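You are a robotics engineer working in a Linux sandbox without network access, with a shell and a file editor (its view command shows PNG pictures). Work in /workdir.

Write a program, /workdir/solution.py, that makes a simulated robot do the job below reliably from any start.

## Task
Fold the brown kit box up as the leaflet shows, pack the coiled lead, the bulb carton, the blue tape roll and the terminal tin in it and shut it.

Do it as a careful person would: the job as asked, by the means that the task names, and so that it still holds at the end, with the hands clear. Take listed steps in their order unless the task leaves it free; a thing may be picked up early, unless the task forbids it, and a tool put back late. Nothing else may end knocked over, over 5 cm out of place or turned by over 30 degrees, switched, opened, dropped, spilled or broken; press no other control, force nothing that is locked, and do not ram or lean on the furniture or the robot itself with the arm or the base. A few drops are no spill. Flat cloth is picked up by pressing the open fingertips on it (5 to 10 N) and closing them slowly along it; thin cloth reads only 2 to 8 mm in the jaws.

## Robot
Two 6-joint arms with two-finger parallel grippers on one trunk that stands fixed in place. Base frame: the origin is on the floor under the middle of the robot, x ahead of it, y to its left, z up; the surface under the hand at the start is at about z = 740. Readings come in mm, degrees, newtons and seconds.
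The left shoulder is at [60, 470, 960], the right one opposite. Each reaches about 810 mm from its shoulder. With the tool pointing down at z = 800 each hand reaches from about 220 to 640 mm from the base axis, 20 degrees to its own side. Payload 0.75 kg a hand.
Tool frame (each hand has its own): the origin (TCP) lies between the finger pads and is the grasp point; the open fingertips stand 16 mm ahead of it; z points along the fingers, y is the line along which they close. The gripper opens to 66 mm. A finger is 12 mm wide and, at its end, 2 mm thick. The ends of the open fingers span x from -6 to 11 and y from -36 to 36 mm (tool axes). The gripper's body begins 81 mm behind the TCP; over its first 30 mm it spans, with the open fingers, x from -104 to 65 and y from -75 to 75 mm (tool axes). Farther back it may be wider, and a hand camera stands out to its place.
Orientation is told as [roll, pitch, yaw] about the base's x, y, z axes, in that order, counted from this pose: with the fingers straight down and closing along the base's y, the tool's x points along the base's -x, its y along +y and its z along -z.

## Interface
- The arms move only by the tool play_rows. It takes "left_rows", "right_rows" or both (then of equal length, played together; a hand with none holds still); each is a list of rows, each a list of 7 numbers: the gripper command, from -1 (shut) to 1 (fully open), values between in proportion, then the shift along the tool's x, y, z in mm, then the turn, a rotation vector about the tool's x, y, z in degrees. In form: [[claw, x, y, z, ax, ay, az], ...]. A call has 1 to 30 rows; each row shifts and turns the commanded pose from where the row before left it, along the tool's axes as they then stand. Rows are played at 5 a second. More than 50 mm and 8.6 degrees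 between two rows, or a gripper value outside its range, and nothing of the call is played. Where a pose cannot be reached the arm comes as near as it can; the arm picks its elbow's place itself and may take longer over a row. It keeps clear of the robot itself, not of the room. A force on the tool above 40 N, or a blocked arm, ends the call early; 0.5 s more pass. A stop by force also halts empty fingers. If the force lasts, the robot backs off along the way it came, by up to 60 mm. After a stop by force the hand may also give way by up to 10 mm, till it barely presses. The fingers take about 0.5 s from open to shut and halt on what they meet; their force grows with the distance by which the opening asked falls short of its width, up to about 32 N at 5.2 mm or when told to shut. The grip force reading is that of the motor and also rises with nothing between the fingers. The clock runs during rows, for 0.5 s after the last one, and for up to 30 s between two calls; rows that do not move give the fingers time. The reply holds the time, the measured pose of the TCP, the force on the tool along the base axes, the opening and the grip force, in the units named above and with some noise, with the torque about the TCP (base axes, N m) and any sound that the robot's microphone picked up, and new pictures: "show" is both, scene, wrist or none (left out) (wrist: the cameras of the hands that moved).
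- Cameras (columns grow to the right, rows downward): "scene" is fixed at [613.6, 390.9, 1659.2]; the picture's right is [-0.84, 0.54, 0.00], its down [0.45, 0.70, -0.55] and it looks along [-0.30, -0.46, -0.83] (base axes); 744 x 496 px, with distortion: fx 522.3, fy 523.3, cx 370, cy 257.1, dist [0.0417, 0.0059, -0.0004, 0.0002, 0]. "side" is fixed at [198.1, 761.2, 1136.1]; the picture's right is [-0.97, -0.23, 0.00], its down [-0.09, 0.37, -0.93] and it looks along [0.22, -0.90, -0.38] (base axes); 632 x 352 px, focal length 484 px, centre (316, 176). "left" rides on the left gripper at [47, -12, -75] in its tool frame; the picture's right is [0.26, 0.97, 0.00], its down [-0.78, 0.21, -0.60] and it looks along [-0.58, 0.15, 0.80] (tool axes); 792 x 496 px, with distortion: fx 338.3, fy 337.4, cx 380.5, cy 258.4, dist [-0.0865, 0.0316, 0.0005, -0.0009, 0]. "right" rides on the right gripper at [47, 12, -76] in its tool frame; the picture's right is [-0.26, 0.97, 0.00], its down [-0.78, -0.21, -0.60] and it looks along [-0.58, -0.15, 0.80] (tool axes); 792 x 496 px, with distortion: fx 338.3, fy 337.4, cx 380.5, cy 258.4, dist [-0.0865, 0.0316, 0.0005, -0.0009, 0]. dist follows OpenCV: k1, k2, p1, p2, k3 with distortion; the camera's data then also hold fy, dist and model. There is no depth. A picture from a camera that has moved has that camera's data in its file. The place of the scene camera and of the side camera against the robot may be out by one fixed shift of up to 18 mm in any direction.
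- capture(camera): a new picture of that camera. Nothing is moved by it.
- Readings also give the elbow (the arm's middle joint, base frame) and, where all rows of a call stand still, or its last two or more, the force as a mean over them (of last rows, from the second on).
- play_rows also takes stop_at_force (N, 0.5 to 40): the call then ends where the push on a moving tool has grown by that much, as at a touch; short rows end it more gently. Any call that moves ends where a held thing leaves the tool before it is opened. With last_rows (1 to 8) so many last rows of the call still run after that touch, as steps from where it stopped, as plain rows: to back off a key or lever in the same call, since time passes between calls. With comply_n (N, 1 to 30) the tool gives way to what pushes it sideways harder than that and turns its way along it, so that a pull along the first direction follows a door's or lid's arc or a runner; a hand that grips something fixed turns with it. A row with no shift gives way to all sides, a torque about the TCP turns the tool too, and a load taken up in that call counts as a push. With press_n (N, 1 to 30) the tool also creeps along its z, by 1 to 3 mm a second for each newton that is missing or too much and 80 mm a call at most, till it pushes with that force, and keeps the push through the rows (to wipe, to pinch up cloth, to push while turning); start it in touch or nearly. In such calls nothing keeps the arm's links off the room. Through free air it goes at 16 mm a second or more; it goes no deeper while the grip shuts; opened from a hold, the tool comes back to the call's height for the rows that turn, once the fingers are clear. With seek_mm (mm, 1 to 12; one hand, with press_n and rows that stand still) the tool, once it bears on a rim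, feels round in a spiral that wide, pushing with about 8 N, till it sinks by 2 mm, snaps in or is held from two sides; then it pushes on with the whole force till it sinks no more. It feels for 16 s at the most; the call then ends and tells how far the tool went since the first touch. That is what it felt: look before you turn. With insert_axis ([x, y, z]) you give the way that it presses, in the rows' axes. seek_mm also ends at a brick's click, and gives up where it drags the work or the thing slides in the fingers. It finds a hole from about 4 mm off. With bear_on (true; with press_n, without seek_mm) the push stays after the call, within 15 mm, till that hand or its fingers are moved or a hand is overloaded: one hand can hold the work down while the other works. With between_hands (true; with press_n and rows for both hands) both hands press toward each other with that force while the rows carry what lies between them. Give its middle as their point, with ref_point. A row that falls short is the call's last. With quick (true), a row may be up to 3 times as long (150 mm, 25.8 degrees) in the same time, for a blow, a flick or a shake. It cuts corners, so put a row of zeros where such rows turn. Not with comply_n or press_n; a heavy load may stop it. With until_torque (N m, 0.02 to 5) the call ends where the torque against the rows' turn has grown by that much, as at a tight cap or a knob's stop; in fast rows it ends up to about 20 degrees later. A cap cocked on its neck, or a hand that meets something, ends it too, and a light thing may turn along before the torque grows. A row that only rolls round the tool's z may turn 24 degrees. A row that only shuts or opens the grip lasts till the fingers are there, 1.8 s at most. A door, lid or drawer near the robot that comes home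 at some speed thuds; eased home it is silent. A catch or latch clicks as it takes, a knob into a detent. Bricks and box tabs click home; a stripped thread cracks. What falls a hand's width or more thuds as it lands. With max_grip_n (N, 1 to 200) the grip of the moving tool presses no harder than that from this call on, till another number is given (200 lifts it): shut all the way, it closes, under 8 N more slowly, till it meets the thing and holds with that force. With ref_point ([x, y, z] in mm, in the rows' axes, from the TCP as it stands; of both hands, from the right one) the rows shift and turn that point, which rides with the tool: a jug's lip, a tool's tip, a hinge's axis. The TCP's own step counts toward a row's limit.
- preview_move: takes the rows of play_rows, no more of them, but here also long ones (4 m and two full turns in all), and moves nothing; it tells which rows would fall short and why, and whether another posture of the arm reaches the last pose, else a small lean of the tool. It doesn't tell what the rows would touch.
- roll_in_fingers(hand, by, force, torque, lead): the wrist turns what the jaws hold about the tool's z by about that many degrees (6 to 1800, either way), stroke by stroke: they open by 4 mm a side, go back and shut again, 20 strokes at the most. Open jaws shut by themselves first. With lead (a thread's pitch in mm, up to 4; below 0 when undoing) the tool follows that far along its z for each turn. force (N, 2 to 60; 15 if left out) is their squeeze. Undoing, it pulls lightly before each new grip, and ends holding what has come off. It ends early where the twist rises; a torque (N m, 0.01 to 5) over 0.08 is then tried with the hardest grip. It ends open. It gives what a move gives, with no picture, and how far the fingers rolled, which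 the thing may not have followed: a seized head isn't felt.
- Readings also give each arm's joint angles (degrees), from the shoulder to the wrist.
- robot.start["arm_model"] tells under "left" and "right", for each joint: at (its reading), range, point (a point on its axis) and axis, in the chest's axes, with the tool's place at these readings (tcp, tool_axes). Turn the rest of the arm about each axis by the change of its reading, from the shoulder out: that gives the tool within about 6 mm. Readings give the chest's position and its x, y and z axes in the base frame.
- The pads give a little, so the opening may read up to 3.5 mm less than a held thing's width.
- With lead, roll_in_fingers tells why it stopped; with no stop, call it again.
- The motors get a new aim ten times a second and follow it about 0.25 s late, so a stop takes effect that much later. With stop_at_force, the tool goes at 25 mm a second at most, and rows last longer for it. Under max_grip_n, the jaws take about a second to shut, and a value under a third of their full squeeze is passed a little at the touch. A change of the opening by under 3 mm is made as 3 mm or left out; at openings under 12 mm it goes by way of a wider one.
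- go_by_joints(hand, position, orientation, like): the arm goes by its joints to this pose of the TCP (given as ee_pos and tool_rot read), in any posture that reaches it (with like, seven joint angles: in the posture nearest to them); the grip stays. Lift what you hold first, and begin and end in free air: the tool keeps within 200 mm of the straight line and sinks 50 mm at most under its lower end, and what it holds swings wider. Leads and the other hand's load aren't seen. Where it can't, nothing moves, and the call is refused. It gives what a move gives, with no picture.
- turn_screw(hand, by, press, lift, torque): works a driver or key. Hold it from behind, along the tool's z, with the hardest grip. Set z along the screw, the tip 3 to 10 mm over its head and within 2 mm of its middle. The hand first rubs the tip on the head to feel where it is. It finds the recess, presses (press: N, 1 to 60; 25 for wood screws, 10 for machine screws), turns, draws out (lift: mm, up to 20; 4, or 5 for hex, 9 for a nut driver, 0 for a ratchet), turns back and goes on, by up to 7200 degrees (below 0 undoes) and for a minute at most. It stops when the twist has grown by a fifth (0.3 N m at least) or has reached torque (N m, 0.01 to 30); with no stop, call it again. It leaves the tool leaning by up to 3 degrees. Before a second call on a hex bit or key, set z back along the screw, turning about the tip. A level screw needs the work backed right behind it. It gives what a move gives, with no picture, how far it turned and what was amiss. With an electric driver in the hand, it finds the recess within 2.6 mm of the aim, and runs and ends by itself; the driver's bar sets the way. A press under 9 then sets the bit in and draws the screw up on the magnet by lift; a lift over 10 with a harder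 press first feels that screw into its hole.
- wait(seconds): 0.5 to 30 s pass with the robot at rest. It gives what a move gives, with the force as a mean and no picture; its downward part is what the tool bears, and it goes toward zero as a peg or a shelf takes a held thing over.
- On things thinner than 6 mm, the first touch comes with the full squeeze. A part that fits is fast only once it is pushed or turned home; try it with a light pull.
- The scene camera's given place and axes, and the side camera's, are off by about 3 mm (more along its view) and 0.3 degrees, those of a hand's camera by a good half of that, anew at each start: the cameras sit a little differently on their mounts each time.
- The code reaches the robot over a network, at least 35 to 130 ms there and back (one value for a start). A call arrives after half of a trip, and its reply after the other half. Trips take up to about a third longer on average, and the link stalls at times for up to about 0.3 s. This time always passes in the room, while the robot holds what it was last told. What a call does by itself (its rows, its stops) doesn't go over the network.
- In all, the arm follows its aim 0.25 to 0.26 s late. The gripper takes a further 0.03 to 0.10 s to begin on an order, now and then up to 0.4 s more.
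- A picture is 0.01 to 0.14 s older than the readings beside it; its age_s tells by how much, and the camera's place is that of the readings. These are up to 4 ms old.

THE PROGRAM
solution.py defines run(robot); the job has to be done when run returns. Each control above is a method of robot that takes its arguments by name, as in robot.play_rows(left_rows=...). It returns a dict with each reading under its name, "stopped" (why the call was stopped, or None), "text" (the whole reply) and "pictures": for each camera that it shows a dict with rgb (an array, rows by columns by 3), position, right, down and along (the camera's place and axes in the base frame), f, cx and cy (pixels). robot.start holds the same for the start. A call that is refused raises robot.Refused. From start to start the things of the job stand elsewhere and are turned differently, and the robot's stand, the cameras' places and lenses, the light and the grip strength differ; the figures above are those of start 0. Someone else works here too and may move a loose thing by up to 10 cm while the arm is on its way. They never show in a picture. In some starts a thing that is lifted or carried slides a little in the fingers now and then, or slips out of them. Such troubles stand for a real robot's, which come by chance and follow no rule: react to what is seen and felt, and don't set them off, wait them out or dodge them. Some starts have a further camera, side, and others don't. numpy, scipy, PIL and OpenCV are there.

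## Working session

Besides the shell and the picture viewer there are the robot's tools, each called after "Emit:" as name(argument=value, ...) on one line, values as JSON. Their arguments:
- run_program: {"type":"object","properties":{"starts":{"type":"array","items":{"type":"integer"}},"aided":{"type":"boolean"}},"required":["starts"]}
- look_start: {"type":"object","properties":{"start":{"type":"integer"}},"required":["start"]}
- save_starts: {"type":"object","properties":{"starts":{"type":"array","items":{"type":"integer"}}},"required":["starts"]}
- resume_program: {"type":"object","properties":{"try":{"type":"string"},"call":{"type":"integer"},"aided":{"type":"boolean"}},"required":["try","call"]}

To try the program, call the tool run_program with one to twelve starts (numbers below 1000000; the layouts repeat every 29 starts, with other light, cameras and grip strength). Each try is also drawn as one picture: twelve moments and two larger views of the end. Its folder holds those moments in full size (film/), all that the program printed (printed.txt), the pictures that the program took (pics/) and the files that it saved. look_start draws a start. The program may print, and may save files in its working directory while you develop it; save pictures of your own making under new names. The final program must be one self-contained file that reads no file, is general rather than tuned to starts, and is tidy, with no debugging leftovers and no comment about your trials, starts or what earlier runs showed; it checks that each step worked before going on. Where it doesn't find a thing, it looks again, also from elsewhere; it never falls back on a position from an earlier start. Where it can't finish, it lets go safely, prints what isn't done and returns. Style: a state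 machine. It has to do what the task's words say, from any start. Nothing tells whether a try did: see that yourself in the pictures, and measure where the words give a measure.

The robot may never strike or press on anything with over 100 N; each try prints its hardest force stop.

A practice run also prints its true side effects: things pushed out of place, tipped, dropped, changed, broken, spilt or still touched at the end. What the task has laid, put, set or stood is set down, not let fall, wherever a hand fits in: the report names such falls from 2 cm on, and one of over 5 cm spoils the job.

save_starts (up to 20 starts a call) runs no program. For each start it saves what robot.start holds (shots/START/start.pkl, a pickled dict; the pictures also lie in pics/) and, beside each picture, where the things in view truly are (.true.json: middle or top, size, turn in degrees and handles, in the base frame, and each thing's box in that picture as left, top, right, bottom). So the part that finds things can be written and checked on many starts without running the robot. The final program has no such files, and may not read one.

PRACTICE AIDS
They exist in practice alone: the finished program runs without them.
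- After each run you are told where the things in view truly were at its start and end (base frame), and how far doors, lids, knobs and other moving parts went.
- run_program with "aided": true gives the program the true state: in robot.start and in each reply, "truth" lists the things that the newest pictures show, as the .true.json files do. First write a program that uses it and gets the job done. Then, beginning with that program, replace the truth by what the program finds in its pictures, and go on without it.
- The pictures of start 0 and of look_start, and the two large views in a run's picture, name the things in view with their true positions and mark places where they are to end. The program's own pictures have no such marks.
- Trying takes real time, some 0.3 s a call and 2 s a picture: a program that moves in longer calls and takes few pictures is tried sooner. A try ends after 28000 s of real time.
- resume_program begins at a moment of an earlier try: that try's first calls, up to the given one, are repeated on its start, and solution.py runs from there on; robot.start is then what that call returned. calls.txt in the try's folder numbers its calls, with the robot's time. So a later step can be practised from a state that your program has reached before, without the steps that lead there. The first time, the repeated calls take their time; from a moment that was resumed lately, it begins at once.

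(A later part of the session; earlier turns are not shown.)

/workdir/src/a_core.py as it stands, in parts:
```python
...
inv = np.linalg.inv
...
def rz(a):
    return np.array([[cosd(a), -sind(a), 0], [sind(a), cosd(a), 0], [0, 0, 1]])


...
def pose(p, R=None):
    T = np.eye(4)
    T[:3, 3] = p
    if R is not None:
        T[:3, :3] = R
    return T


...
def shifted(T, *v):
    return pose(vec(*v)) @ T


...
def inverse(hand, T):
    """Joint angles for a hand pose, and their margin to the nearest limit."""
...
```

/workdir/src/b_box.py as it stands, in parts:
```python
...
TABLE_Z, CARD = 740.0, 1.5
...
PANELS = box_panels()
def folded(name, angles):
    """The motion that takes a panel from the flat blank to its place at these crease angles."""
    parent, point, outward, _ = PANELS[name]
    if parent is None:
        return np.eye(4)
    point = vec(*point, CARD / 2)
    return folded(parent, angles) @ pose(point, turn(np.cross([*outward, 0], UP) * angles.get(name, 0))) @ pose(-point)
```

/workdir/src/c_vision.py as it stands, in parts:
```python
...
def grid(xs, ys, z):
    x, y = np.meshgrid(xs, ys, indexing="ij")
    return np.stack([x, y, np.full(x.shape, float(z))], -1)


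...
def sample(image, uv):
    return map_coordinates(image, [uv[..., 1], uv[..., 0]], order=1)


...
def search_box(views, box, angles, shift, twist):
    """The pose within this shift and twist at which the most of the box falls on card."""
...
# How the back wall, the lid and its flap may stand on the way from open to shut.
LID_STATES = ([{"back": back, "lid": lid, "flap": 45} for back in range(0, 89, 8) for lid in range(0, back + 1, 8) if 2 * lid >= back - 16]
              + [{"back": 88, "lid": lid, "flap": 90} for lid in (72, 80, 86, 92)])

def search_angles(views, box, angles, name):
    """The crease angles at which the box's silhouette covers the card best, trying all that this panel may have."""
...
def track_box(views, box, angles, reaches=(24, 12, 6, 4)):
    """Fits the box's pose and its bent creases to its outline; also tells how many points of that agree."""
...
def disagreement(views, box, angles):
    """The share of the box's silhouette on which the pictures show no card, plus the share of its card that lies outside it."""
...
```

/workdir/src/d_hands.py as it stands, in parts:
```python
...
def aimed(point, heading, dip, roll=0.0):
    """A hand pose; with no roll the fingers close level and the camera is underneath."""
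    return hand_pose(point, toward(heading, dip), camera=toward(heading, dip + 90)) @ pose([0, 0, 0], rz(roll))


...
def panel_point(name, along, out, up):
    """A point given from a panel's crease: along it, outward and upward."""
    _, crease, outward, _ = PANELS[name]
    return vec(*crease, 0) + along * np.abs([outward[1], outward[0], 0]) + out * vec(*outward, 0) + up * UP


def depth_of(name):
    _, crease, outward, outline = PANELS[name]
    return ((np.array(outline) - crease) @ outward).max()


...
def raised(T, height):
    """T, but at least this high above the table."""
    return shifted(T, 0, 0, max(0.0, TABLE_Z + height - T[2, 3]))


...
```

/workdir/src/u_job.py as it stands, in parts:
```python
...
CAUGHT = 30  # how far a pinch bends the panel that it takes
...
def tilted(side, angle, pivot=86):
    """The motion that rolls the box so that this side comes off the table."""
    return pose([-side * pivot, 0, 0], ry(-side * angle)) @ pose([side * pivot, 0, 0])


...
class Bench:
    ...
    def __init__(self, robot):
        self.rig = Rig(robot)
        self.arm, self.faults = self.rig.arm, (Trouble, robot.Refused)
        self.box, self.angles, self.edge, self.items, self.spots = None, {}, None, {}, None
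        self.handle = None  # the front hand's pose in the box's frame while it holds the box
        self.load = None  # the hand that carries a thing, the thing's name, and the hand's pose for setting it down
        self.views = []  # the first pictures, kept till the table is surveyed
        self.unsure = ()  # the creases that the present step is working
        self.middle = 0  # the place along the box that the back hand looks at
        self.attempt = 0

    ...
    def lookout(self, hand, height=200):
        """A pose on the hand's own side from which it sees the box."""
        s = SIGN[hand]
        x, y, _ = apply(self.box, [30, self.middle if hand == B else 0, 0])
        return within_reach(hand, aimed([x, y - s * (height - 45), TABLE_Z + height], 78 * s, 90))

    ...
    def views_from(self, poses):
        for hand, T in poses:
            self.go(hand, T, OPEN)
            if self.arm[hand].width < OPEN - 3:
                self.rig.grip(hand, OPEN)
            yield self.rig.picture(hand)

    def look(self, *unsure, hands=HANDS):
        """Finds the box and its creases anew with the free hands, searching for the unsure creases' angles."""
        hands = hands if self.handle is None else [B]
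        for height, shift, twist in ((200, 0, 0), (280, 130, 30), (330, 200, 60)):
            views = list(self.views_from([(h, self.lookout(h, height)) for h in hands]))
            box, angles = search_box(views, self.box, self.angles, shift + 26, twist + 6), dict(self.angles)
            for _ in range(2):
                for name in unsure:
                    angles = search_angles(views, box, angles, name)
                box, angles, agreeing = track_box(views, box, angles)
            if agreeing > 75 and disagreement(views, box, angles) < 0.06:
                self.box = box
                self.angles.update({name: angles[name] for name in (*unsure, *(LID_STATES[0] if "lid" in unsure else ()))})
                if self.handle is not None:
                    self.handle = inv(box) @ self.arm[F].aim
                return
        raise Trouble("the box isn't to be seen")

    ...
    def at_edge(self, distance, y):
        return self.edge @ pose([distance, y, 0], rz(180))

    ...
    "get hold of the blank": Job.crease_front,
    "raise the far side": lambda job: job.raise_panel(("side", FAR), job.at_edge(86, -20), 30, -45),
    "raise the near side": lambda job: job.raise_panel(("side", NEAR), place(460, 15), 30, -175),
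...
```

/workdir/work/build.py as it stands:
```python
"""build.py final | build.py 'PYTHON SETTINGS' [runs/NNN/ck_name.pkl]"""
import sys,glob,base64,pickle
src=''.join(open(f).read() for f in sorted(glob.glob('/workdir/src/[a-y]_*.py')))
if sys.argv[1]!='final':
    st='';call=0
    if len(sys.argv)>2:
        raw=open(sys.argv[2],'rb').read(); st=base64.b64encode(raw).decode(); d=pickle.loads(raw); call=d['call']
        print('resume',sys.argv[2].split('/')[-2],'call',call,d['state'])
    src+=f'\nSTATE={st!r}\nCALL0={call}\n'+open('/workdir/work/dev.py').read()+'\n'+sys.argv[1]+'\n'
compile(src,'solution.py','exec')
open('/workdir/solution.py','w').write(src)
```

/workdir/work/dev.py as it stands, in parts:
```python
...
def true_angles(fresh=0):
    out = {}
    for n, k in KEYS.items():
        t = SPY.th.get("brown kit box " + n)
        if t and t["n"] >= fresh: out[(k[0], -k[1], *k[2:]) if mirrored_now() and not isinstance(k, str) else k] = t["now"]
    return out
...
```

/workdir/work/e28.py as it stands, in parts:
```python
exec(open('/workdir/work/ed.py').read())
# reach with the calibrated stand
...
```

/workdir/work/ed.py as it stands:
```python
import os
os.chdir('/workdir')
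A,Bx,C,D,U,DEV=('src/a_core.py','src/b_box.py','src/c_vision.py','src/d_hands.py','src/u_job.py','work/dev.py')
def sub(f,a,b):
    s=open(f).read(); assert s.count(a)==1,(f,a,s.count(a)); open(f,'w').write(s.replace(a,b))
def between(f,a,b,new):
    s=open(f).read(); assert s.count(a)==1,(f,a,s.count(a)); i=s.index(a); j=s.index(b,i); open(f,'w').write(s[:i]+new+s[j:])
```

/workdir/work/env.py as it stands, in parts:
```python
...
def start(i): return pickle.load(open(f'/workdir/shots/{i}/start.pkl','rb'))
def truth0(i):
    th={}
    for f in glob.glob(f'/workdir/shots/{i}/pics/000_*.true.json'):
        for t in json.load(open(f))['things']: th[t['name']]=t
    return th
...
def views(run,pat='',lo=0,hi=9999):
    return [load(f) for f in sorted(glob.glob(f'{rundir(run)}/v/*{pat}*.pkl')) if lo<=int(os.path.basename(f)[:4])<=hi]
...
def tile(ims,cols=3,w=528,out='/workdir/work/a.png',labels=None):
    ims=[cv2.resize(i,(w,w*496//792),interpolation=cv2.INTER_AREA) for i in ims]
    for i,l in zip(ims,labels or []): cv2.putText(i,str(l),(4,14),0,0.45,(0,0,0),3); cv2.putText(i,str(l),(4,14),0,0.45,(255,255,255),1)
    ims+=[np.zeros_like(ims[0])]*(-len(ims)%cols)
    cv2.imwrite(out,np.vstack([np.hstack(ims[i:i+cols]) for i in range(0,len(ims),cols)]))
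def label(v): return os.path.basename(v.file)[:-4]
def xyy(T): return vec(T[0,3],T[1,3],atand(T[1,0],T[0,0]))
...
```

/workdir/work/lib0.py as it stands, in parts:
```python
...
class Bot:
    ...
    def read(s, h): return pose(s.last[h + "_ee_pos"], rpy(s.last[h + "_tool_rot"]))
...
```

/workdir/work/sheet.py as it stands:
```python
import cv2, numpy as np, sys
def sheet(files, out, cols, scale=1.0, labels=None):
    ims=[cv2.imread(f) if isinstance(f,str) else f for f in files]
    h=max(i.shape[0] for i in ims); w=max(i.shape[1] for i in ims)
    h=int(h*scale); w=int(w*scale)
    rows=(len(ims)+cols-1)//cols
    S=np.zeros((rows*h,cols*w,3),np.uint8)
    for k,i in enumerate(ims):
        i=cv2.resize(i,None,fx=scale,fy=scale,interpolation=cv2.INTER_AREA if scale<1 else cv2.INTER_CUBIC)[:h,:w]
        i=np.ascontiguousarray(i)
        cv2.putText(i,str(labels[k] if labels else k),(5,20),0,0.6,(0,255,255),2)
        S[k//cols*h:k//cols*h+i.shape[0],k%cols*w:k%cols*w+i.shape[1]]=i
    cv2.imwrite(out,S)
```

```bash
cd /workdir/work && cat > /tmp/x.py <<'E'
exec(open('/workdir/work/env.py').read())
import time
for run in ('053_start69','053_start71','053_start83','053_start59'):
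    vs=[v for v in views(run) if 'look' in label(v) or 'carry_box' in label(v) or 'leave_box' in label(v) or 'over_edge' in label(v)]
    groups=[]
    for v in vs:
        n=int(label(v)[:4])
        if groups and v.hand=='right' and groups[-1][-1].hand=='left' and n-int(label(groups[-1][-1])[:4])<6 and np.allclose(v.box,groups[-1][-1].box): groups[-1].append(v)
        else: groups.append([v])
    out=[]
    for g in groups:
        v=g[0]; t=time.time()
        box=search_box(g,v.box,v.angles,26,6); ang=dict(v.angles)
        for _ in range(2): box,ang,n=track_box(g,box,ang)
        out.append(f"{label(v)[:16]}:{n}/{disagreement(g,box,ang):.3f}")
    print(run,*out)
E
PYTHONPATH=$PYTHONPATH:. timeout 550 python3 /tmp/x.py; ls ../runs/053_start69/v | head -70 | tr '\n' ' '
```

```text
053_start69 0075_lay_over_ed:341/0.010 0088_lay_over_ed:284/0.008 0103_lay_over_ed:266/0.007 0123_raise_panel:114/0.006 0139_raise_panel:116/0.006 0142_raise_panel:138/0.007 0145_raise_panel:138/0.007 0156_raise_panel:139/0.005 0159_stand_up-le:129/0.005 0163_stand_up-le:307/0.007 0190_stand_up-lo:375/0.008 0230_fold_ears-l:342/0.009 0260_fold_ears-l:334/0.009 0306_latch-look_:324/0.009 0325_raise_panel:195/0.008 0338_raise_panel:191/0.008 0341_raise_panel:196/0.009 0354_raise_panel:216/0.006 0357_raise_panel:206/0.006 0372_raise_panel:200/0.006 0376_stand_up-le:407/0.009 0401_stand_up-lo:428/0.010 0416_pack-leave_:163/0.007 0420_pack-leave_:368/0.008 0521_lift_lid-lo:336/0.009 0580_shut-look_l:153/0.017 0628_shut-look_l:368/0.013
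053_start71 0093_lay_over_ed:272/0.009 0107_lay_over_ed:265/0.007 0124_lay_over_ed:254/0.007 0143_raise_panel:105/0.006 0155_raise_panel:111/0.006 0158_raise_panel:137/0.006 0161_raise_panel:132/0.006 0164_raise_panel:136/0.005 0180_raise_panel:136/0.003 0183_stand_up-le:129/0.005 0187_stand_up-le:306/0.007 0217_stand_up-lo:402/0.008 0250_fold_ears-l:375/0.008 0278_fold_ears-l:358/0.008 0315_latch-look_:339/0.009 0329_raise_panel:171/0.006 0342_raise_panel:180/0.006 0345_raise_panel:214/0.008 0357_raise_panel:212/0.007 0360_raise_panel:203/0.005 0371_raise_panel:199/0.006 0375_stand_up-le:428/0.009 0399_stand_up-lo:435/0.010 0411_pack-leave_:168/0.007 0415_pack-leave_:369/0.009 0522_lift_lid-lo:345/0.009 0573_shut-look_l:171/0.011 0621_shut-look_l:299/0.012
053_start83 0118_lay_over_ed:343/0.008 0131_lay_over_ed:275/0.007 0145_lay_over_ed:257/0.007 0158_lay_over_ed:250/0.007 0182_raise_panel:116/0.005 0193_raise_panel:114/0.005 0196_raise_panel:137/0.005 0199_raise_panel:138/0.006 0216_raise_panel:136/0.004 0219_stand_up-le:131/0.004 0223_stand_up-le:298/0.007 0250_stand_up-lo:366/0.008 0288_fold_ears-l:339/0.009 0315_fold_ears-l:319/0.009 0350_latch-look_:309/0.008 0363_raise_panel:163/0.005 0375_raise_panel:181/0.006 0378_raise_panel:214/0.007 0390_raise_panel:201/0.005 0393_raise_panel:171/0.005 0407_raise_panel:189/0.005 0411_stand_up-le:400/0.009 0439_stand_up-lo:426/0.009 0453_pack-leave_:159/0.006 0457_pack-leave_:366/0.009 0530_recover-loo:372/0.010 0546_recover-loo:365/0.010 0604_lift_lid-lo:351/0.008 0657_shut-look_l:154/0.012 0702_shut-look_l:294/0.010
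053_start59 0107_lay_over_ed:316/0.010 0125_lay_over_ed:276/0.007 0138_lay_over_ed:254/0.007 0158_recover-loo:172/0.005 0162_crease_fron:235/0.006 0177_crease_fron:258/0.007 0194_recover-loo:189/0.005 0198_crease_fron:238/0.006 0212_crease_fron:255/0.007 0230_raise_panel:117/0.007 0244_raise_panel:118/0.006 0247_raise_panel:133/0.005 0250_raise_panel:138/0.006 0262_raise_panel:139/0.005 0265_stand_up-le:132/0.005 0269_stand_up-le:307/0.006 0295_stand_up-lo:417/0.008 0333_fold_ears-l:362/0.009 0362_fold_ears-l:360/0.009 0426_latch-look_:350/0.010 0433_recover-loo:375/0.010 0471_latch-look_:380/0.011 0477_recover-loo:374/0.011 0508_latch-look_:359/0.010 0514_recover-loo:371/0.010 0545_latch-look_:369/0.010 0551_recover-loo:372/0.010 0589_latch-look_:364/0.010
0002_find_blank-views_from_left.jpg 0002_find_blank-views_from_left.pkl 0004_find_blank-views_from_right.jpg 0004_find_blank-views_from_right.pkl 0007_calibrate_arms-views_from_left.jpg 0007_calibrate_arms-views_from_left.pkl 0009_calibrate_arms-views_from_left.jpg 0009_calibrate_arms-views_from_left.pkl 0011_calibrate_arms-views_from_left.jpg 0011_calibrate_arms-views_from_left.pkl 0013_calibrate_arms-views_from_left.jpg 0013_calibrate_arms-views_from_left.pkl 0015_calibrate_arms-views_from_left.jpg 0015_calibrate_arms-views_from_left.pkl 0019_calibrate_arms-views_from_right.jpg 0019_calibrate_arms-views_from_right.pkl 0021_calibrate_arms-views_from_right.jpg 0021_calibrate_arms-views_from_right.pkl 0023_calibrate_arms-views_from_right.jpg 0023_calibrate_arms-views_from_right.pkl 0025_calibrate_arms-views_from_right.jpg 0025_calibrate_arms-views_from_right.pkl 0027_calibrate_arms-views_from_right.jpg 0027_calibrate_arms-views_from_right.pkl 0029__survey-survey_table_right.jpg 0029__survey-survey_table_right.pkl 0031__survey-survey_table_right.jpg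 0031__survey-survey_table_right.pkl 0033__survey-survey_table_left.jpg 0033__survey-survey_table_left.pkl 0035__survey-survey_table_left.jpg 0035__survey-survey_table_left.pkl 0040_make_room-set_aside_left.jpg 0040_make_room-set_aside_left.pkl 0054_make_room-set_aside_left.jpg 0054_make_room-set_aside_left.pkl 0060_make_room-set_aside_left.jpg 0060_make_room-set_aside_left.pkl 0072_make_room-set_aside_left.jpg 0072_make_room-set_aside_left.pkl 0075_lay_over_edge-look_left.jpg 0075_lay_over_edge-look_left.pkl 0077_lay_over_edge-look_right.jpg 0077_lay_over_edge-look_right.pkl 0088_lay_over_edge-look_left.jpg 0088_lay_over_edge-look_left.pkl 0090_lay_over_edge-look_right.jpg 0090_lay_over_edge-look_right.pkl 0103_lay_over_edge-look_left.jpg 0103_lay_over_edge-look_left.pkl 0105_lay_over_edge-look_right.jpg 0105_lay_over_edge-look_right.pkl 0123_raise_panel-carry_box_right.jpg 0123_raise_panel-carry_box_right.pkl 0139_raise_panel-look_right.jpg 0139_raise_panel-look_right.pkl 0142_raise_panel-carry_box_right.jpg 0142_raise_panel-carry_box_right.pkl 0145_raise_panel-carry_box_right.jpg 0145_raise_panel-carry_box_right.pkl 0156_raise_panel-look_right.jpg 0156_raise_panel-look_right.pkl 0159_stand_up-leave_box_right.jpg 0159_stand_up-leave_box_right.pkl 0163_stand_up-leave_box_left.jpg 0163_stand_up-leave_box_left.pkl 0165_stand_up-leave_box_right.jpg 0165_stand_up-leave_box_right.pkl 0190_stand_up-look_left.jpg 0190_stand_up-look_left.pkl 
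```

```bash
cd /workdir/work && cat > /tmp/x.py <<'E'
exec(open('/workdir/work/env.py').read())
import time
for run,lo,hi in (('053_start62',692,707),('053_start77',590,606),('053_start76',684,699),('053_start67',618,634),('053_start61',618,633)):
    vs=[v for v in views(run,'look',lo,hi)]
    for k,(g,shift,twist) in enumerate(zip([vs[i:i+2] for i in range(0,len(vs),2)],(0,130,200),(0,30,60))):
        v=g[0]; t=time.time()
        box,ang=v.box,dict(v.angles)
        for it in range(3):
            box=search_box(g,box,ang,(shift if it==0 else min(shift,65))+26,(twist if it==0 else 0)+6)
            ang=search_angles(g,box,ang,'lid')
            box,ang,n=track_box(g,box,ang)
            print(run,label(v)[:4],k,it,n,f"{disagreement(g,box,ang):.3f}",xyy(inv(g[-1].true_box)@box),[round(ang[a]) for a in ('back','lid','flap')],[round(g[-1].true_angles[a]) for a in ('back','lid','flap')],f"{time.time()-t:.1f}")
E
PYTHONPATH=$PYTHONPATH:. timeout 550 python3 /tmp/x.py
```

```text
053_start62 0697 0 0 37 1.110 [ 12.1 147.5  -0.1] [81, 66, 47] [22, 35, 90] 0.8
053_start62 0697 0 1 108 0.610 [-10.6 130.9   8.4] [82, 34, 45] [22, 35, 90] 1.6
053_start62 0697 0 2 149 0.452 [ -4.4 101.4   2.6] [55, 55, 45] [22, 35, 90] 2.4
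053_start62 0701 1 0 510 0.108 [-1.4 -0.5  0.2] [27, 28, 43] [22, 35, 90] 1.2
053_start62 0701 1 1 511 0.111 [-1.5 -0.   0.1] [30, 24, 44] [22, 35, 90] 2.1
053_start62 0701 1 2 528 0.108 [-1.5 -0.4  0.1] [27, 28, 43] [22, 35, 90] 2.9
053_start62 0705 2 0 535 0.101 [-1.3 -1.3  0.1] [25, 31, 45] [22, 35, 90] 2.1
053_start62 0705 2 1 617 0.105 [-1.4 -1.2  0.1] [27, 28, 45] [22, 35, 90] 3.0
053_start62 0705 2 2 622 0.103 [-1.4 -1.2  0.1] [25, 31, 45] [22, 35, 90] 3.8
053_start77 0596 0 0 58 0.839 [ 20.7 187.    0.6] [87, 39, 45] [20, 34, 85] 0.8
053_start77 0596 0 1 143 0.550 [-15.4 146.5   8.3] [80, 40, 45] [20, 34, 85] 1.5
053_start77 0596 0 2 124 0.498 [-14.1 136.2   8.1] [59, 60, 45] [20, 34, 85] 2.3
053_start77 0600 1 0 221 0.417 [-4.9 71.3  1.5] [53, 48, 44] [20, 34, 85] 1.1
053_start77 0600 1 1 504 0.084 [-3.1 -5.8  1.1] [23, 30, 44] [20, 34, 85] 1.9
053_start77 0600 1 2 504 0.085 [-3.1 -5.3  1.1] [23, 29, 43] [20, 34, 85] 2.7
053_start77 0604 2 0 562 0.091 [-3.2 -4.9  1.1] [24, 29, 45] [20, 34, 85] 2.0
053_start77 0604 2 1 615 0.098 [-3.3 -4.7  1. ] [29, 22, 46] [20, 34, 85] 2.8
053_start77 0604 2 2 624 0.098 [-3.2 -4.6  1. ] [29, 22, 45] [20, 34, 85] 3.6
053_start76 0689 0 0 153 0.903 [ -3.1 152.4   1.6] [79, 71, 45] [19, 35, 102] 0.8
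053_start76 0689 0 1 141 0.602 [ -0.8 151.7   0. ] [62, 62, 45] [19, 35, 102] 1.6
053_start76 0689 0 2 149 0.566 [ -0.8 136.1   0.1] [63, 57, 45] [19, 35, 102] 2.4
053_start76 0693 1 0 537 0.108 [-1.6  1.6 -0.3] [33, 15, 46] [19, 35, 102] 1.1
053_start76 0693 1 1 558 0.098 [-2.   1.6 -0.4] [23, 29, 43] [19, 35, 102] 2.0
053_start76 0693 1 2 584 0.098 [-2.2  1.6 -0.4] [23, 29, 43] [19, 35, 102] 2.8
053_start76 0697 2 0 519 0.097 [-2.6  1.5 -0.6] [23, 30, 45] [19, 35, 102] 2.0
053_start76 0697 2 1 538 0.097 [-2.6  1.6 -0.6] [23, 30, 45] [19, 35, 102] 2.7
053_start76 0697 2 2 545 0.097 [-2.7  1.6 -0.6] [23, 30, 45] [19, 35, 102] 3.5
053_start67 0624 0 0 32 0.782 [ 16.3 186.8  -1.5] [87, 39, 45] [18, 32, 94] 0.7
053_start67 0624 0 1 117 0.637 [-13.5 169.6   5.3] [81, 42, 45] [18, 32, 94] 1.5
053_start67 0624 0 2 151 0.543 [-12.3 152.7   5.3] [65, 57, 45] [18, 32, 94] 2.2
053_start67 0628 1 0 206 0.439 [-6.2 88.   0.8] [55, 50, 40] [18, 32, 94] 1.0
053_start67 0628 1 1 548 0.098 [-5.7  0.3 -0. ] [24, 24, 46] [18, 32, 94] 1.8
053_start67 0628 1 2 607 0.097 [-5.7  0.3 -0. ] [22, 26, 46] [18, 32, 94] 2.6
053_start67 0632 2 0 580 0.101 [-5.6  2.1 -0.1] [22, 27, 45] [18, 32, 94] 2.0
053_start67 0632 2 1 581 0.102 [-5.7  2.  -0.1] [22, 26, 46] [18, 32, 94] 2.8
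053_start67 0632 2 2 591 0.102 [-5.7  2.1 -0.1] [22, 26, 46] [18, 32, 94] 3.6
053_start61 0623 0 0 55 0.831 [ -8.8 215.7   2.8] [78, 66, 41] [13, 29, 45] 0.8
053_start61 0623 0 1 56 0.505 [ -3.2 184.1  -0.4] [63, 55, 45] [13, 29, 45] 1.6
053_start61 0623 0 2 55 0.351 [ -7.5 149.7   1.8] [80, 30, 43] [13, 29, 45] 2.4
053_start61 0627 1 0 122 0.360 [ 0.6 80.3  1.1] [44, 44, 55] [13, 29, 45] 1.1
053_start61 0627 1 1 509 0.018 [ 1.6 -2.2  0.3] [16, 25, 48] [13, 29, 45] 1.8
053_start61 0627 1 2 409 0.020 [ 1.2 -5.2  0.2] [24, 12, 49] [13, 29, 45] 2.6
053_start61 0631 2 0 422 0.024 [-0.4 -3.5 -0.1] [18, 19, 46] [13, 29, 45] 2.0
053_start61 0631 2 1 542 0.025 [ 0.2 -3.9 -0.1] [23, 14, 51] [13, 29, 45] 2.8
053_start61 0631 2 2 545 0.025 [ 0.6 -3.9 -0. ] [24, 14, 51] [13, 29, 45] 3.6
```

```bash
cd /workdir && cat > work/e29.py <<'E'
exec(open('/workdir/work/ed.py').read())
between(U,"        for height, shift, twist in ((200, 0, 0)","                for name in unsure:",'''        for height, searches in ((200, [(26, 6)]), (280, [(156, 36), (91, 12)]), (330, [(221, 66), (91, 12)])):
            views = list(self.views_from([(h, self.lookout(h, height)) for h in hands]))
            box, angles = self.box, dict(self.angles)
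            for shift, twist in searches + [(0, 0)]:
                box = search_box(views, box, angles, shift, twist)
''')
sub(C,'''LID_STATES = ([{"back": back, "lid": lid, "flap": 45} for back in range(0, 89, 8) for lid in range(0, back + 1, 8) if 2 * lid >= back - 16]
''','''LID_STATES = ([{"back": back, "lid": lid, "flap": flap} for back in range(0, 89, 8) for lid in range(0, back + 1, 8)
               for flap in (45, 90) if 2 * lid >= back - 16]
''')
sub(U,"self.faults = self.rig.arm, (Trouble, robot.Refused)","self.faults = self.rig.arm, (Trouble, robot.Refused, np.linalg.LinAlgError)")
E
python3 work/e29.py && cat work/dry.py | head -80; (CLEAR=0 EDGE=290 timeout 280 python3 work/dry.py $(seq 0 28) 2>&1 | tail -40 | cut -c1-200)
```

```text
"""dry.py STARTS...: runs the job's plan against an ideal robot with true positions; reports reach failures and clearances"""
import sys,os,pickle,glob,json
os.makedirs('/tmp/dry',exist_ok=True); os.chdir('/tmp/dry')
src=''.join(open(f).read() for f in sorted(glob.glob('/workdir/src/[a-y]_*.py')))+'\nSTATE=""\nCALL0=0\n'+open('/workdir/work/dev.py').read()+open('/workdir/work/geom.py').read()
src+='''
DRY=True
class Fake:
    class Refused(Exception): pass
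    def __init__(s,start): s.start=start; s.r=dict(start,text="heard: click"); s.r.pop("truth"); s.T={h:read_pose(start,h)@inv(TIP) for h in HANDS}; s.gap={h:66 for h in HANDS}; s.t=0
    def reply(s):
        for h in HANDS:
            s.r[h+'_ee_pos']=s.T[h][:3,3].tolist(); s.r[h+'_tool_rot']=Rotation.from_matrix(s.T[h][:3,:3]@np.diag([-1.,1,-1])).as_euler('xyz',degrees=True).tolist(); s.r[h+'_gripper_width']=s.gap[h]
        s.r['stopped']=None; s.r["time_s"]=s.t; s.r["text"]="heard: click" if "latch" in callers() else ""; return dict(s.r)
    def play_rows(s,**kw):
        n=max(len(kw.get(h+'_rows',[])) for h in HANDS); s.t+=0.2*n+0.7; worst={}
        for i in range(n):
            for h in HANDS:
                if h+'_rows' in kw:
                    r=kw[h+'_rows'][i]; assert norm(r[1:4])<50 and norm(r[4:])<8.6,r
                    s.T[h]=s.T[h]@pose(r[1:4],turn(r[4:])); s.gap[h]=(r[0]+1)*33
            for h in HANDS:
                if h+'_rows' in kw and FOOT is not None and JOB.edge is not None and not {"carry_item"}&set(callers()):
                    P=apply(s.T[h]@TIP,np.vstack([p for p,_ in hand_model(h,s.gap[h]).values()])); P=P[P[:,2]<TABLE_Z+36]
                    FOOT.append((callers()[0],P[::5]))
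            for h,o in (HANDS,HANDS[::-1]):
                if h+'_rows' in kw and (i%3==1 or i==n-1) and CLEAR:
                    near=norm((s.T[h]-s.T[o])[:3,3])<330
                    for w,k,d in clear(h,s.T[h]@TIP,s.gap[h],other=(o,s.T[o]@TIP,s.gap[o]) if near else None,edge=EDGE,limit=4):
                        if not (w=='table' and k[0]=='f'): worst[h[0]+'.'+k+'~'+w]=min(d,worst.get(h[0]+'.'+k+'~'+w,99))
        if worst: log('   DRY','.'.join(callers()),{k:float(v) for k,v in worst.items()})
        return s.reply()
    def wait(s,seconds): s.t+=seconds; return s.reply()
Rig.picture=lambda rig,h: None
Arm.friction_and_sag=lambda s,q:(np.full(6,1e-3),np.zeros(6))
Arm.STIFFNESS=np.full(6,1e3)
def check(c,complaint):
    if not c and "reached" in complaint: raise Trouble(complaint)
def find_blank(job):
    job.box=true_pose("brown kit box")
    list(job.views_from([(h, aimed([380, -290 * SIGN[h], TABLE_Z + 350], 80 * SIGN[h], 90)) for h in HANDS])); job.views=[]
    if job.box[0,0]>0: job.rig.mirror(); return "find the flat box"
def calibrate_arms(job):
    for hand in HANDS:
        job.park(OTHER[hand]); list(job.views_from((hand, T) for T in survey_poses(hand, apply(job.box, [0, 40, 0]))))
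find_table_edge=lambda v: pose([EDGE,0,740])
def best_sighting(views,kind,near=None):
    return near if near is not None else true_pose([n for n in ITEMS if ITEMS[n] is kind][0])
def bare_spots(v):
    P=grid(np.arange(200,700,10),np.arange(-560,521,10),740).reshape(-1,3)*[1,-1 if mirrored_now() else 1,1]
    return P[distance_to(P,np.array([true_pose(n)[:3,3] for n in ITEMS]))>85]
STEPS["find the flat box"],STEPS["calibrate the arms"]=find_blank,calibrate_arms
'''
for i in sys.argv[1:]:
    G=dict(FOOT=[] if os.environ.get('FOOT') else None,EDGE=float(os.environ.get('EDGE',245)),CLEAR=int(os.environ.get('CLEAR',1))); exec(compile(src,'solution.py','exec'),G)
    G['STOP']=os.environ.get('STOP')
    st=pickle.load(open(f'/workdir/shots/{i}/start.pkl','rb')); st['truth']=[t for f in glob.glob(f'/workdir/shots/{i}/pics/*.true.json') for t in json.load(open(f))['things']]
    G['run'](G['Fake'](st)); print('start',i)
    for l in open('dev.txt'):
        if 'DRY' in l or 'TROUBLE' in l or 'END' in l or 'item' in l and os.environ.get('ITEM'): print(l.rstrip()[:200])
    if G['FOOT']: pickle.dump(G['FOOT'],open('/tmp/dry/foot.pkl','wb'))
start 9
   TROUBLE 88 a hand can't get to [500. -50. 810.] ['<lambda>', 'raise_panel', 'catch', 'go', 'move']
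start 10
   TROUBLE 87 a hand can't get to [500. -50. 810.] ['<lambda>', 'raise_panel', 'catch', 'go', 'move']
start 11
   TROUBLE 77 a hand can't get to [500. -50. 810.] ['<lambda>', 'raise_panel', 'catch', 'go', 'move']
start 12
   TROUBLE 89 a hand can't get to [500. -50. 810.] ['<lambda>', 'raise_panel', 'catch', 'go', 'move']
start 13
   TROUBLE 77 a hand can't get to [500. -50. 810.] ['<lambda>', 'raise_panel', 'catch', 'go', 'move']
start 14
   TROUBLE 88 a hand can't get to [500. -50. 810.] ['<lambda>', 'raise_panel', 'catch', 'go', 'move']
start 15
   TROUBLE 67 a hand can't get to [500. -50. 810.] ['<lambda>', 'raise_panel', 'catch', 'go', 'move']
start 16
   TROUBLE 88 a hand can't get to [500. -50. 810.] ['<lambda>', 'raise_panel', 'catch', 'go', 'move']
start 17
   TROUBLE 87 a hand can't get to [500. -50. 810.] ['<lambda>', 'raise_panel', 'catch', 'go', 'move']
start 18
   TROUBLE 90 a hand can't get to [500. -50. 810.] ['<lambda>', 'raise_panel', 'catch', 'go', 'move']
start 19
   TROUBLE 91 a hand can't get to [500. -50. 810.] ['<lambda>', 'raise_panel', 'catch', 'go', 'move']
start 20
   TROUBLE 90 a hand can't get to [500. -50. 810.] ['<lambda>', 'raise_panel', 'catch', 'go', 'move']
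start 21
   TROUBLE 89 a hand can't get to [500. -50. 810.] ['<lambda>', 'raise_panel', 'catch', 'go', 'move']
start 22
   TROUBLE 87 a hand can't get to [500. -50. 810.] ['<lambda>', 'raise_panel', 'catch', 'go', 'move']
start 23
   TROUBLE 101 a hand can't get to [500. -50. 810.] ['<lambda>', 'raise_panel', 'catch', 'go', 'move']
start 24
   TROUBLE 88 a hand can't get to [500. -50. 810.] ['<lambda>', 'raise_panel', 'catch', 'go', 'move']
start 25
   TROUBLE 100 a hand can't get to [500. -50. 810.] ['<lambda>', 'raise_panel', 'catch', 'go', 'move']
start 26
   TROUBLE 88 a hand can't get to [500. -50. 810.] ['<lambda>', 'raise_panel', 'catch', 'go', 'move']
start 27
   TROUBLE 90 a hand can't get to [500. -50. 810.] ['<lambda>', 'raise_panel', 'catch', 'go', 'move']
start 28
   TROUBLE 76 a hand can't get to [500. -50. 810.] ['<lambda>', 'raise_panel', 'catch', 'go', 'move']
```

```bash
cd /workdir && for d in runs/*; do grep -h "^   edge" $d/dev.txt 2>/dev/null | head -1 | cut -c8-30 | sed "s|^|$(basename $d) |"; done | awk '{print}' | tr '\n' ';' | cut -c1-3500; for e in 265 275 282; do echo; echo EDGE $e; CLEAR=0 EDGE=$e python3 work/dry.py 5 2>&1 | cut -c1-200; done
```

```text
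050_start0  [246.5   0.   -0.2] le;050_start19  [247.9   0.    0.6] le;050_start3  [245.3   0.   -0.1] le;050_start8  [247.8   0.   -0.5] le;052_start59  [240.4   0.    0.1] le;052_start60  [239.4   0.   -0.1] le;052_start61  [245.9   0.    0.2] le;052_start62  [245.9   0.    0.1] le;052_start64  [242.9   0.    0.2] le;052_start65  [244.9   0.    0.2] le;052_start66  [248.4   0.   -0.3] le;052_start67  [248.4   0.   -0.3] le;052_start76  [245.7   0.   -0.5] le;052_start77  [248.7   0.    0.7] le;052_start83  [248.8   0.   -0.7] le;052_start85  [246.2   0.   -0.2] le;053_start59  [240.5   0.    0.1] le;053_start61  [246.    0.    0.2] le;053_start62  [245.9   0.    0.1] le;053_start67  [248.4   0.   -0.3] le;053_start68  [241.    0.   -0.1] le;053_start69  [245.1   0.    0.6] le;053_start70  [247.5   0.   -0.4] le;053_start71  [240.9   0.   -0. ] le;053_start72  [288.1   0.    0.3] le;053_start76  [245.7   0.   -0.5] le;053_start77  [248.9   0.    0.6] le;053_start83  [248.9   0.   -0.7] le;

EDGE 265
start 5
END 376 1103s  lead [ 140.  -228.6] carton [-108.  -287.9] roll [-187.9 -178.3] tin [ 77.3 442.4]

EDGE 275
start 5
   TROUBLE 89 a hand can't get to [485. -50. 810.] ['<lambda>', 'raise_panel', 'catch', 'go', 'move']

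EDGE 282
start 5
   TROUBLE 89 a hand can't get to [492. -50. 810.] ['<lambda>', 'raise_panel', 'catch', 'go', 'move']
```

```bash
cd /workdir/work && cat > /tmp/x.py <<'E'
exec(open('/workdir/work/env.py').read())
for i in sorted(int(d) for d in os.listdir('/workdir/shots')):
    s=start(i)['pictures']['scene']
    R=np.column_stack([s['right'],s['down'],s['along']]); p=np.array(s['position'])
    xs=np.arange(180,340,1.); ys=np.arange(-500,500,20.)
    X=(grid(xs,ys,740)-p)@R; x,y=X[...,0]/X[...,2],X[...,1]/X[...,2]; k=s.get('dist',[0]*5); r=x*x+y*y; f=1+k[0]*r+k[1]*r*r
    uv=np.stack([x*f*s['f']+s['cx'],y*f*s.get('fy',s['f'])+s['cy']],-1)
    im=np.asarray(s['rgb'],np.float32); c=sample(im[...,2],uv)
    rise=c[4:]-c[:-4]; e=xs[rise.argmax(0)+2][rise.max(0)>15]
    h=np.array([(abs(e-a)<2).sum() for a in xs])
    t=truth0(i)['brown kit box']
    print(i,xs[h.argmax()],h.max(),np.round(t['centre'][:2]),round(t['yaw']),end=' | ')
E
PYTHONPATH=$PYTHONPATH:. python3 /tmp/x.py
```

```text
0 240.0 29 [ 415. -107.] 154 | 1 283.0 24 [471. -14.] 171 | 2 244.0 19 [471.  -1.] -170 | 3 228.0 45 [ 457. -152.] 161 | 4 234.0 36 [439. -18.] -154 | 5 252.0 40 [413.   9.] 179 | 6 257.0 33 [389. -33.] 168 | 7 250.0 38 [467.  -9.] 166 | 8 229.0 41 [402. -36.] 166 | 9 248.0 27 [467. -98.] 177 | 10 229.0 39 [428. -61.] 176 | 11 229.0 41 [391.  40.] -174 | 12 254.0 31 [450.  -6.] 175 | 13 249.0 20 [369. -23.] 164 | 14 289.0 29 [ 448. -132.] 159 | 15 243.0 32 [383. -11.] 169 | 16 233.0 49 [448.  -6.] -179 | 17 227.0 21 [382. -99.] 146 | 18 236.0 41 [ 446. -155.] 12 | 19 237.0 37 [ 397. -224.] -20 | 20 244.0 28 [426. -36.] 143 | 21 245.0 41 [365.   8.] -169 | 22 238.0 36 [466. -30.] 171 | 23 248.0 37 [409.   2.] 159 | 24 287.0 30 [432. -51.] 173 | 25 247.0 26 [411.  12.] -163 | 26 238.0 38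 [ 430. -124.] -166 | 27 245.0 35 [ 384. -104.] 8 | 28 223.0 3 [476. -33.] 178 | 29 245.0 32 [ 415. -107.] 154 | 30 246.0 41 [471. -14.] 171 | 31 254.0 38 [471.  -1.] -170 | 47 233.0 46 [ 446. -155.] 12 | 48 229.0 29 [ 397. -224.] -20 | 
```

```bash
cd /workdir/work && cat > /tmp/x.py <<'E'
exec(open('/workdir/work/env.py').read())
tile([np.ascontiguousarray(start(i)['pictures']['scene']['rgb'][:,:,::-1]) for i in (1,30,14,24)],2,700,labels=[1,30,14,24])
E
PYTHONPATH=$PYTHONPATH:. python3 /tmp/x.py
```

```text
(no output)
```

View /workdir/work/a.png

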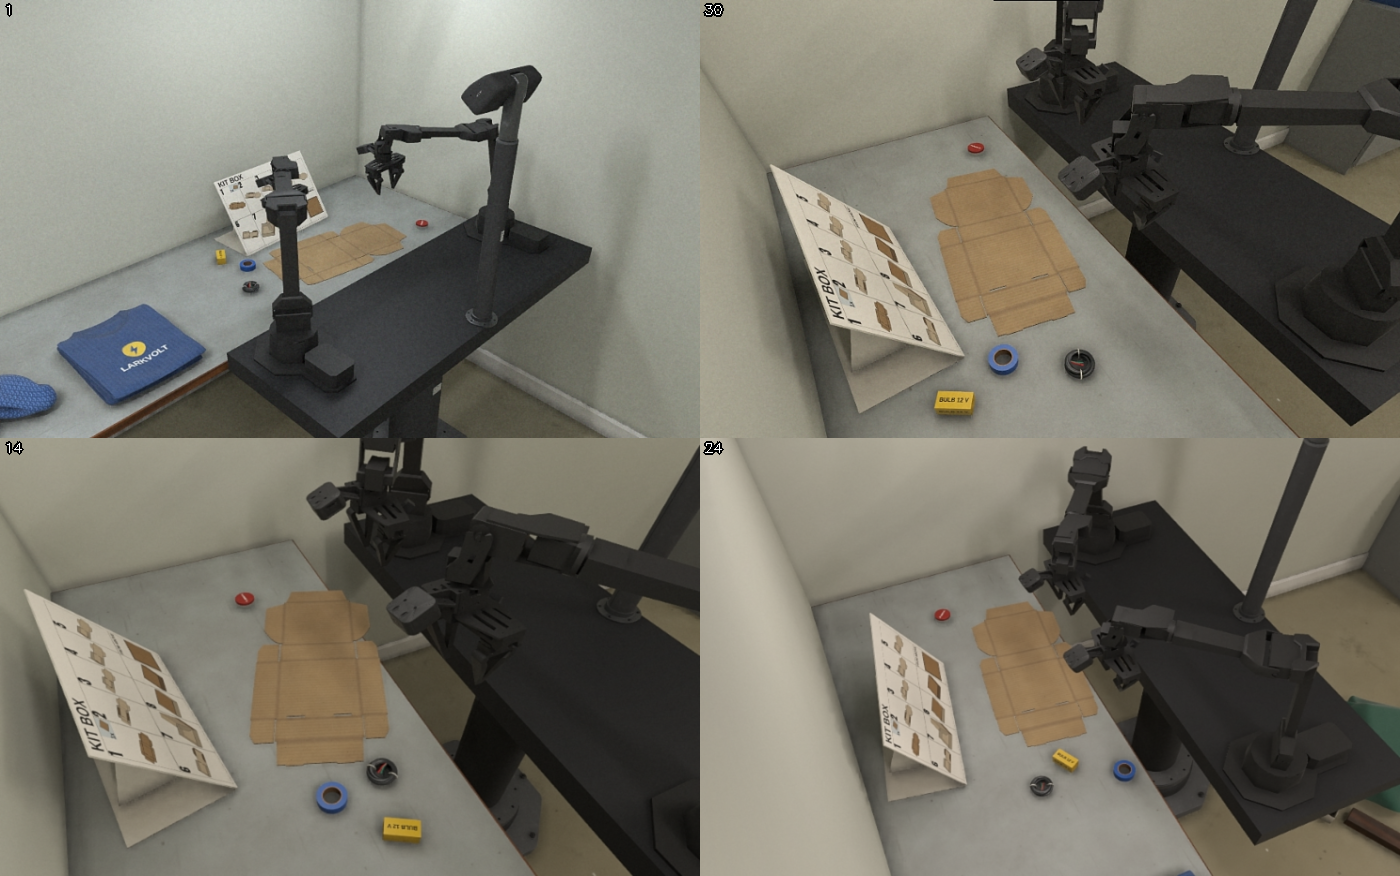

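```bash
cd /workdir && cp src/u_job.py /tmp/u_job.bak && for k in 0.6 1.0 1.4 1.8; do cp /tmp/u_job.bak src/u_job.py; python3 - <<E
exec(open('/workdir/work/ed.py').read())
sub(U,"return self.edge @ pose([distance, y, 0], rz(180))","return self.edge @ pose([distance, y - $k * max(0, self.edge[0, 3] - 250), 0], rz(180))")
E
for e in 275 290 300; do echo k $k EDGE $e $(CLEAR=0 EDGE=$e python3 work/dry.py 14 2>&1 | cut -c1-150); done; done; cp /tmp/u_job.bak src/u_job.py
```

```text
k 0.6 EDGE 275 start 14 END 375 1097s lead [ 110.1 -225.5] carton [ 129.9 -341.1] roll [ 17.9 -272.7] tin [-180.2 304.7]
k 0.6 EDGE 290 start 14 TROUBLE 88 a hand can't get to [500. -74. 810.] ['<lambda>', 'raise_panel', 'catch', 'go', 'move']
k 0.6 EDGE 300 start 14 TROUBLE 88 a hand can't get to [510. -80. 810.] ['<lambda>', 'raise_panel', 'catch', 'go', 'move']
k 1.0 EDGE 275 start 14 END 375 1098s lead [ 110.1 -225.5] carton [ 129.9 -341.1] roll [ 17.9 -272.7] tin [-180.2 304.7]
k 1.0 EDGE 290 start 14 TROUBLE 88 a hand can't get to [500. -90. 810.] ['<lambda>', 'raise_panel', 'catch', 'go', 'move']
k 1.0 EDGE 300 start 14 TROUBLE 87 a hand can't get to [ 510. -100. 810.] ['<lambda>', 'raise_panel', 'catch', 'go', 'move']
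k 1.4 EDGE 275 start 14 END 375 1098s lead [ 110.1 -225.5] carton [ 129.9 -341.1] roll [ 17.9 -272.7] tin [-180.2 304.7]
k 1.4 EDGE 290 start 14 END 374 1096s lead [ 110.1 -225.5] carton [ 129.9 -341.1] roll [ 17.9 -272.7] tin [-180.2 304.7]
k 1.4 EDGE 300 start 14 TROUBLE 87 a hand can't get to [ 510. -120. 810.] ['<lambda>', 'raise_panel', 'catch', 'go', 'move']
k 1.8 EDGE 275 start 14 END 375 1098s lead [ 110.1 -225.5] carton [ 129.9 -341.1] roll [ 17.9 -272.7] tin [-180.2 304.7]
k 1.8 EDGE 290 start 14 END 374 1097s lead [ 110.1 -225.5] carton [ 129.9 -341.1] roll [ 17.9 -272.7] tin [-180.2 304.7]
k 1.8 EDGE 300 start 14 END 374 1097s lead [ 110.1 -225.5] carton [ 129.9 -341.1] roll [ 17.9 -272.7] tin [-180.2 304.7]
```

```bash
cd /workdir/work && cat > /tmp/x.py <<'E'
exec(open('/workdir/work/env.py').read())
def margins(name,edge,dist,y,along,heading,tilt=17):
    side=-1
    box=pose([edge+dist,y,740],rz(180)); tb=box@tilted(side,tilt)
    grasp = aimed(panel_point(name, along, depth_of(name) - 27, CARD / 2), heading, 0, -90 * side)
    T=tb@folded(name,{name:CAUGHT})@grasp; ins=shifted(T,0,0,-8); out=shifted(ins,*(tb[:3,:2]@PANELS[name][2]*30))
    ps=[raised(out,130),out,T]+[box@folded(name,{name:a})@grasp for a in (65,100)]
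    return [round(inverse(B,p)[1]) for p in ps]
for edge in (245,290,300):
    for y in (-20,-60,-90):
        print(edge,y,*[f"h{h}:{margins(('side',-1),edge,86,y,30,h)}" for h in (-45,-55,-65)])
for edge in (245,290,300):
    for y in (80,40,10):
        print('wing',edge,y,*[f"h{h}:{margins(('wing',-1),edge,90,y,225,h)}" for h in (-45,-55)])
E
PYTHONPATH=$PYTHONPATH:. python3 /tmp/x.py
```

```text
245 -20 h-45:[13, 7, 13, 17, 25] h-55:[18, 11, 16, 17, 23] h-65:[21, 13, 17, 15, 13]
245 -60 h-45:[18, 12, 17, 20, 27] h-55:[22, 14, 19, 19, 19] h-65:[24, 16, 19, 17, 11]
245 -90 h-45:[21, 14, 19, 22, 29] h-55:[24, 16, 20, 21, 16] h-65:[25, 17, 21, 19, 9]
290 -20 h-45:[-6, -12, 3, 10, 26] h-55:[8, 1, 8, 11, 23] h-65:[13, 5, 11, 10, 19]
290 -60 h-45:[5, -1, 8, 13, 29] h-55:[12, 6, 11, 13, 26] h-65:[16, 9, 13, 12, 19]
290 -90 h-45:[10, 3, 11, 15, 31] h-55:[15, 8, 14, 15, 25] h-65:[18, 10, 15, 14, 17]
300 -20 h-45:[-7, -12, -1, 8, 25] h-55:[5, -2, 6, 9, 22] h-65:[11, 3, 9, 8, 18]
300 -60 h-45:[0, -6, 5, 11, 28] h-55:[10, 3, 10, 12, 25] h-65:[14, 7, 12, 11, 20]
300 -90 h-45:[6, 0, 8, 14, 30] h-55:[13, 6, 12, 14, 26] h-65:[16, 9, 13, 12, 19]
wing 245 80 h-45:[23, 16, 20, 22, 25] h-55:[26, 17, 21, 21, 13]
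wing 245 40 h-45:[25, 18, 22, 24, 21] h-55:[27, 19, 23, 22, 11]
wing 245 10 h-45:[27, 19, 23, 25, 19] h-55:[28, 20, 23, 23, 10]
wing 290 80 h-45:[14, 7, 13, 16, 31] h-55:[18, 10, 15, 16, 22]
wing 290 40 h-45:[16, 9, 15, 18, 31] h-55:[20, 12, 16, 17, 20]
wing 290 10 h-45:[18, 11, 16, 19, 28] h-55:[21, 13, 17, 18, 18]
wing 300 80 h-45:[11, 4, 11, 15, 30] h-55:[16, 8, 13, 14, 24]
wing 300 40 h-45:[14, 7, 13, 17, 31] h-55:[18, 10, 15, 16, 22]
wing 300 10 h-45:[16, 8, 14, 18, 30] h-55:[19, 11, 16, 17, 20]
```

```bash
cd /workdir && cat > work/e30.py <<'E'
exec(open('/workdir/work/ed.py').read())
sub(U,"""        return self.edge @ pose([distance, y, 0], rz(180))""",'''        """A place for the box by the table's edge; the farther off that is, the more toward the back hand."""
        return self.edge @ pose([distance, y - max(0, self.edge[0, 3] - 250), 0], rz(180))''')
sub(U,"job.at_edge(86, -20), 30, -45)","job.at_edge(86, -20), 30, -52)")
E
python3 work/e30.py; (EDGE=290 python3 work/dry.py 14 2>&1 | cut -c1-200 > /tmp/d1.txt) & (EDGE=245 python3 work/dry.py 5 2>&1 | cut -c1-200 > /tmp/d2.txt); wait; cat /tmp/d1.txt /tmp/d2.txt; CLEAR=0 EDGE=295 python3 work/dry.py 14 24 | cut -c1-200
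```

```text
start 14
   DRY roll_in {'l.rail~other.cam': 2.0}
   DRY roll_in.close_wall.grip {'l.rail~other.cam': 2.0}
   DRY roll_in.close_wall {'l.rail~other.cam': 5.7}
   DRY roll_in.close_wall.grip {'l.rail~other.cam': 5.7}
[22 @344 1002s] shut the boxEND 375 1097s  lead [ 110.1 -225.5] carton [ 129.9 -341.1] roll [  17.9 -272.7] tin [-180.2  304.7]
start 5
   DRY roll_in {'l.rail~other.cam': 2.0}
   DRY roll_in.close_wall.grip {'l.rail~other.cam': 2.0}
   DRY roll_in.close_wall {'l.rail~other.cam': 5.7}
   DRY roll_in.close_wall.grip {'l.rail~other.cam': 5.7}
[22 @344 1002s] shut the boxEEND 376 1106s  lead [ 140.  -228.6] carton [-108.  -287.9] roll [-187.9 -178.3] tin [ 77.3 442.4]
start 14
END 375 1098s  lead [ 110.1 -225.5] carton [ 129.9 -341.1] roll [  17.9 -272.7] tin [-180.2  304.7]
start 24
END 377 1113s  lead [ -80.3 -322.2] carton [  -3.2 -269.4] roll [ 130.1 -337.7] tin [-200.6  345.1]
```

```bash
cd /workdir && python3 work/build.py 'SNAP={"lift_lid","shut"}'
```

```text
(no output)
```

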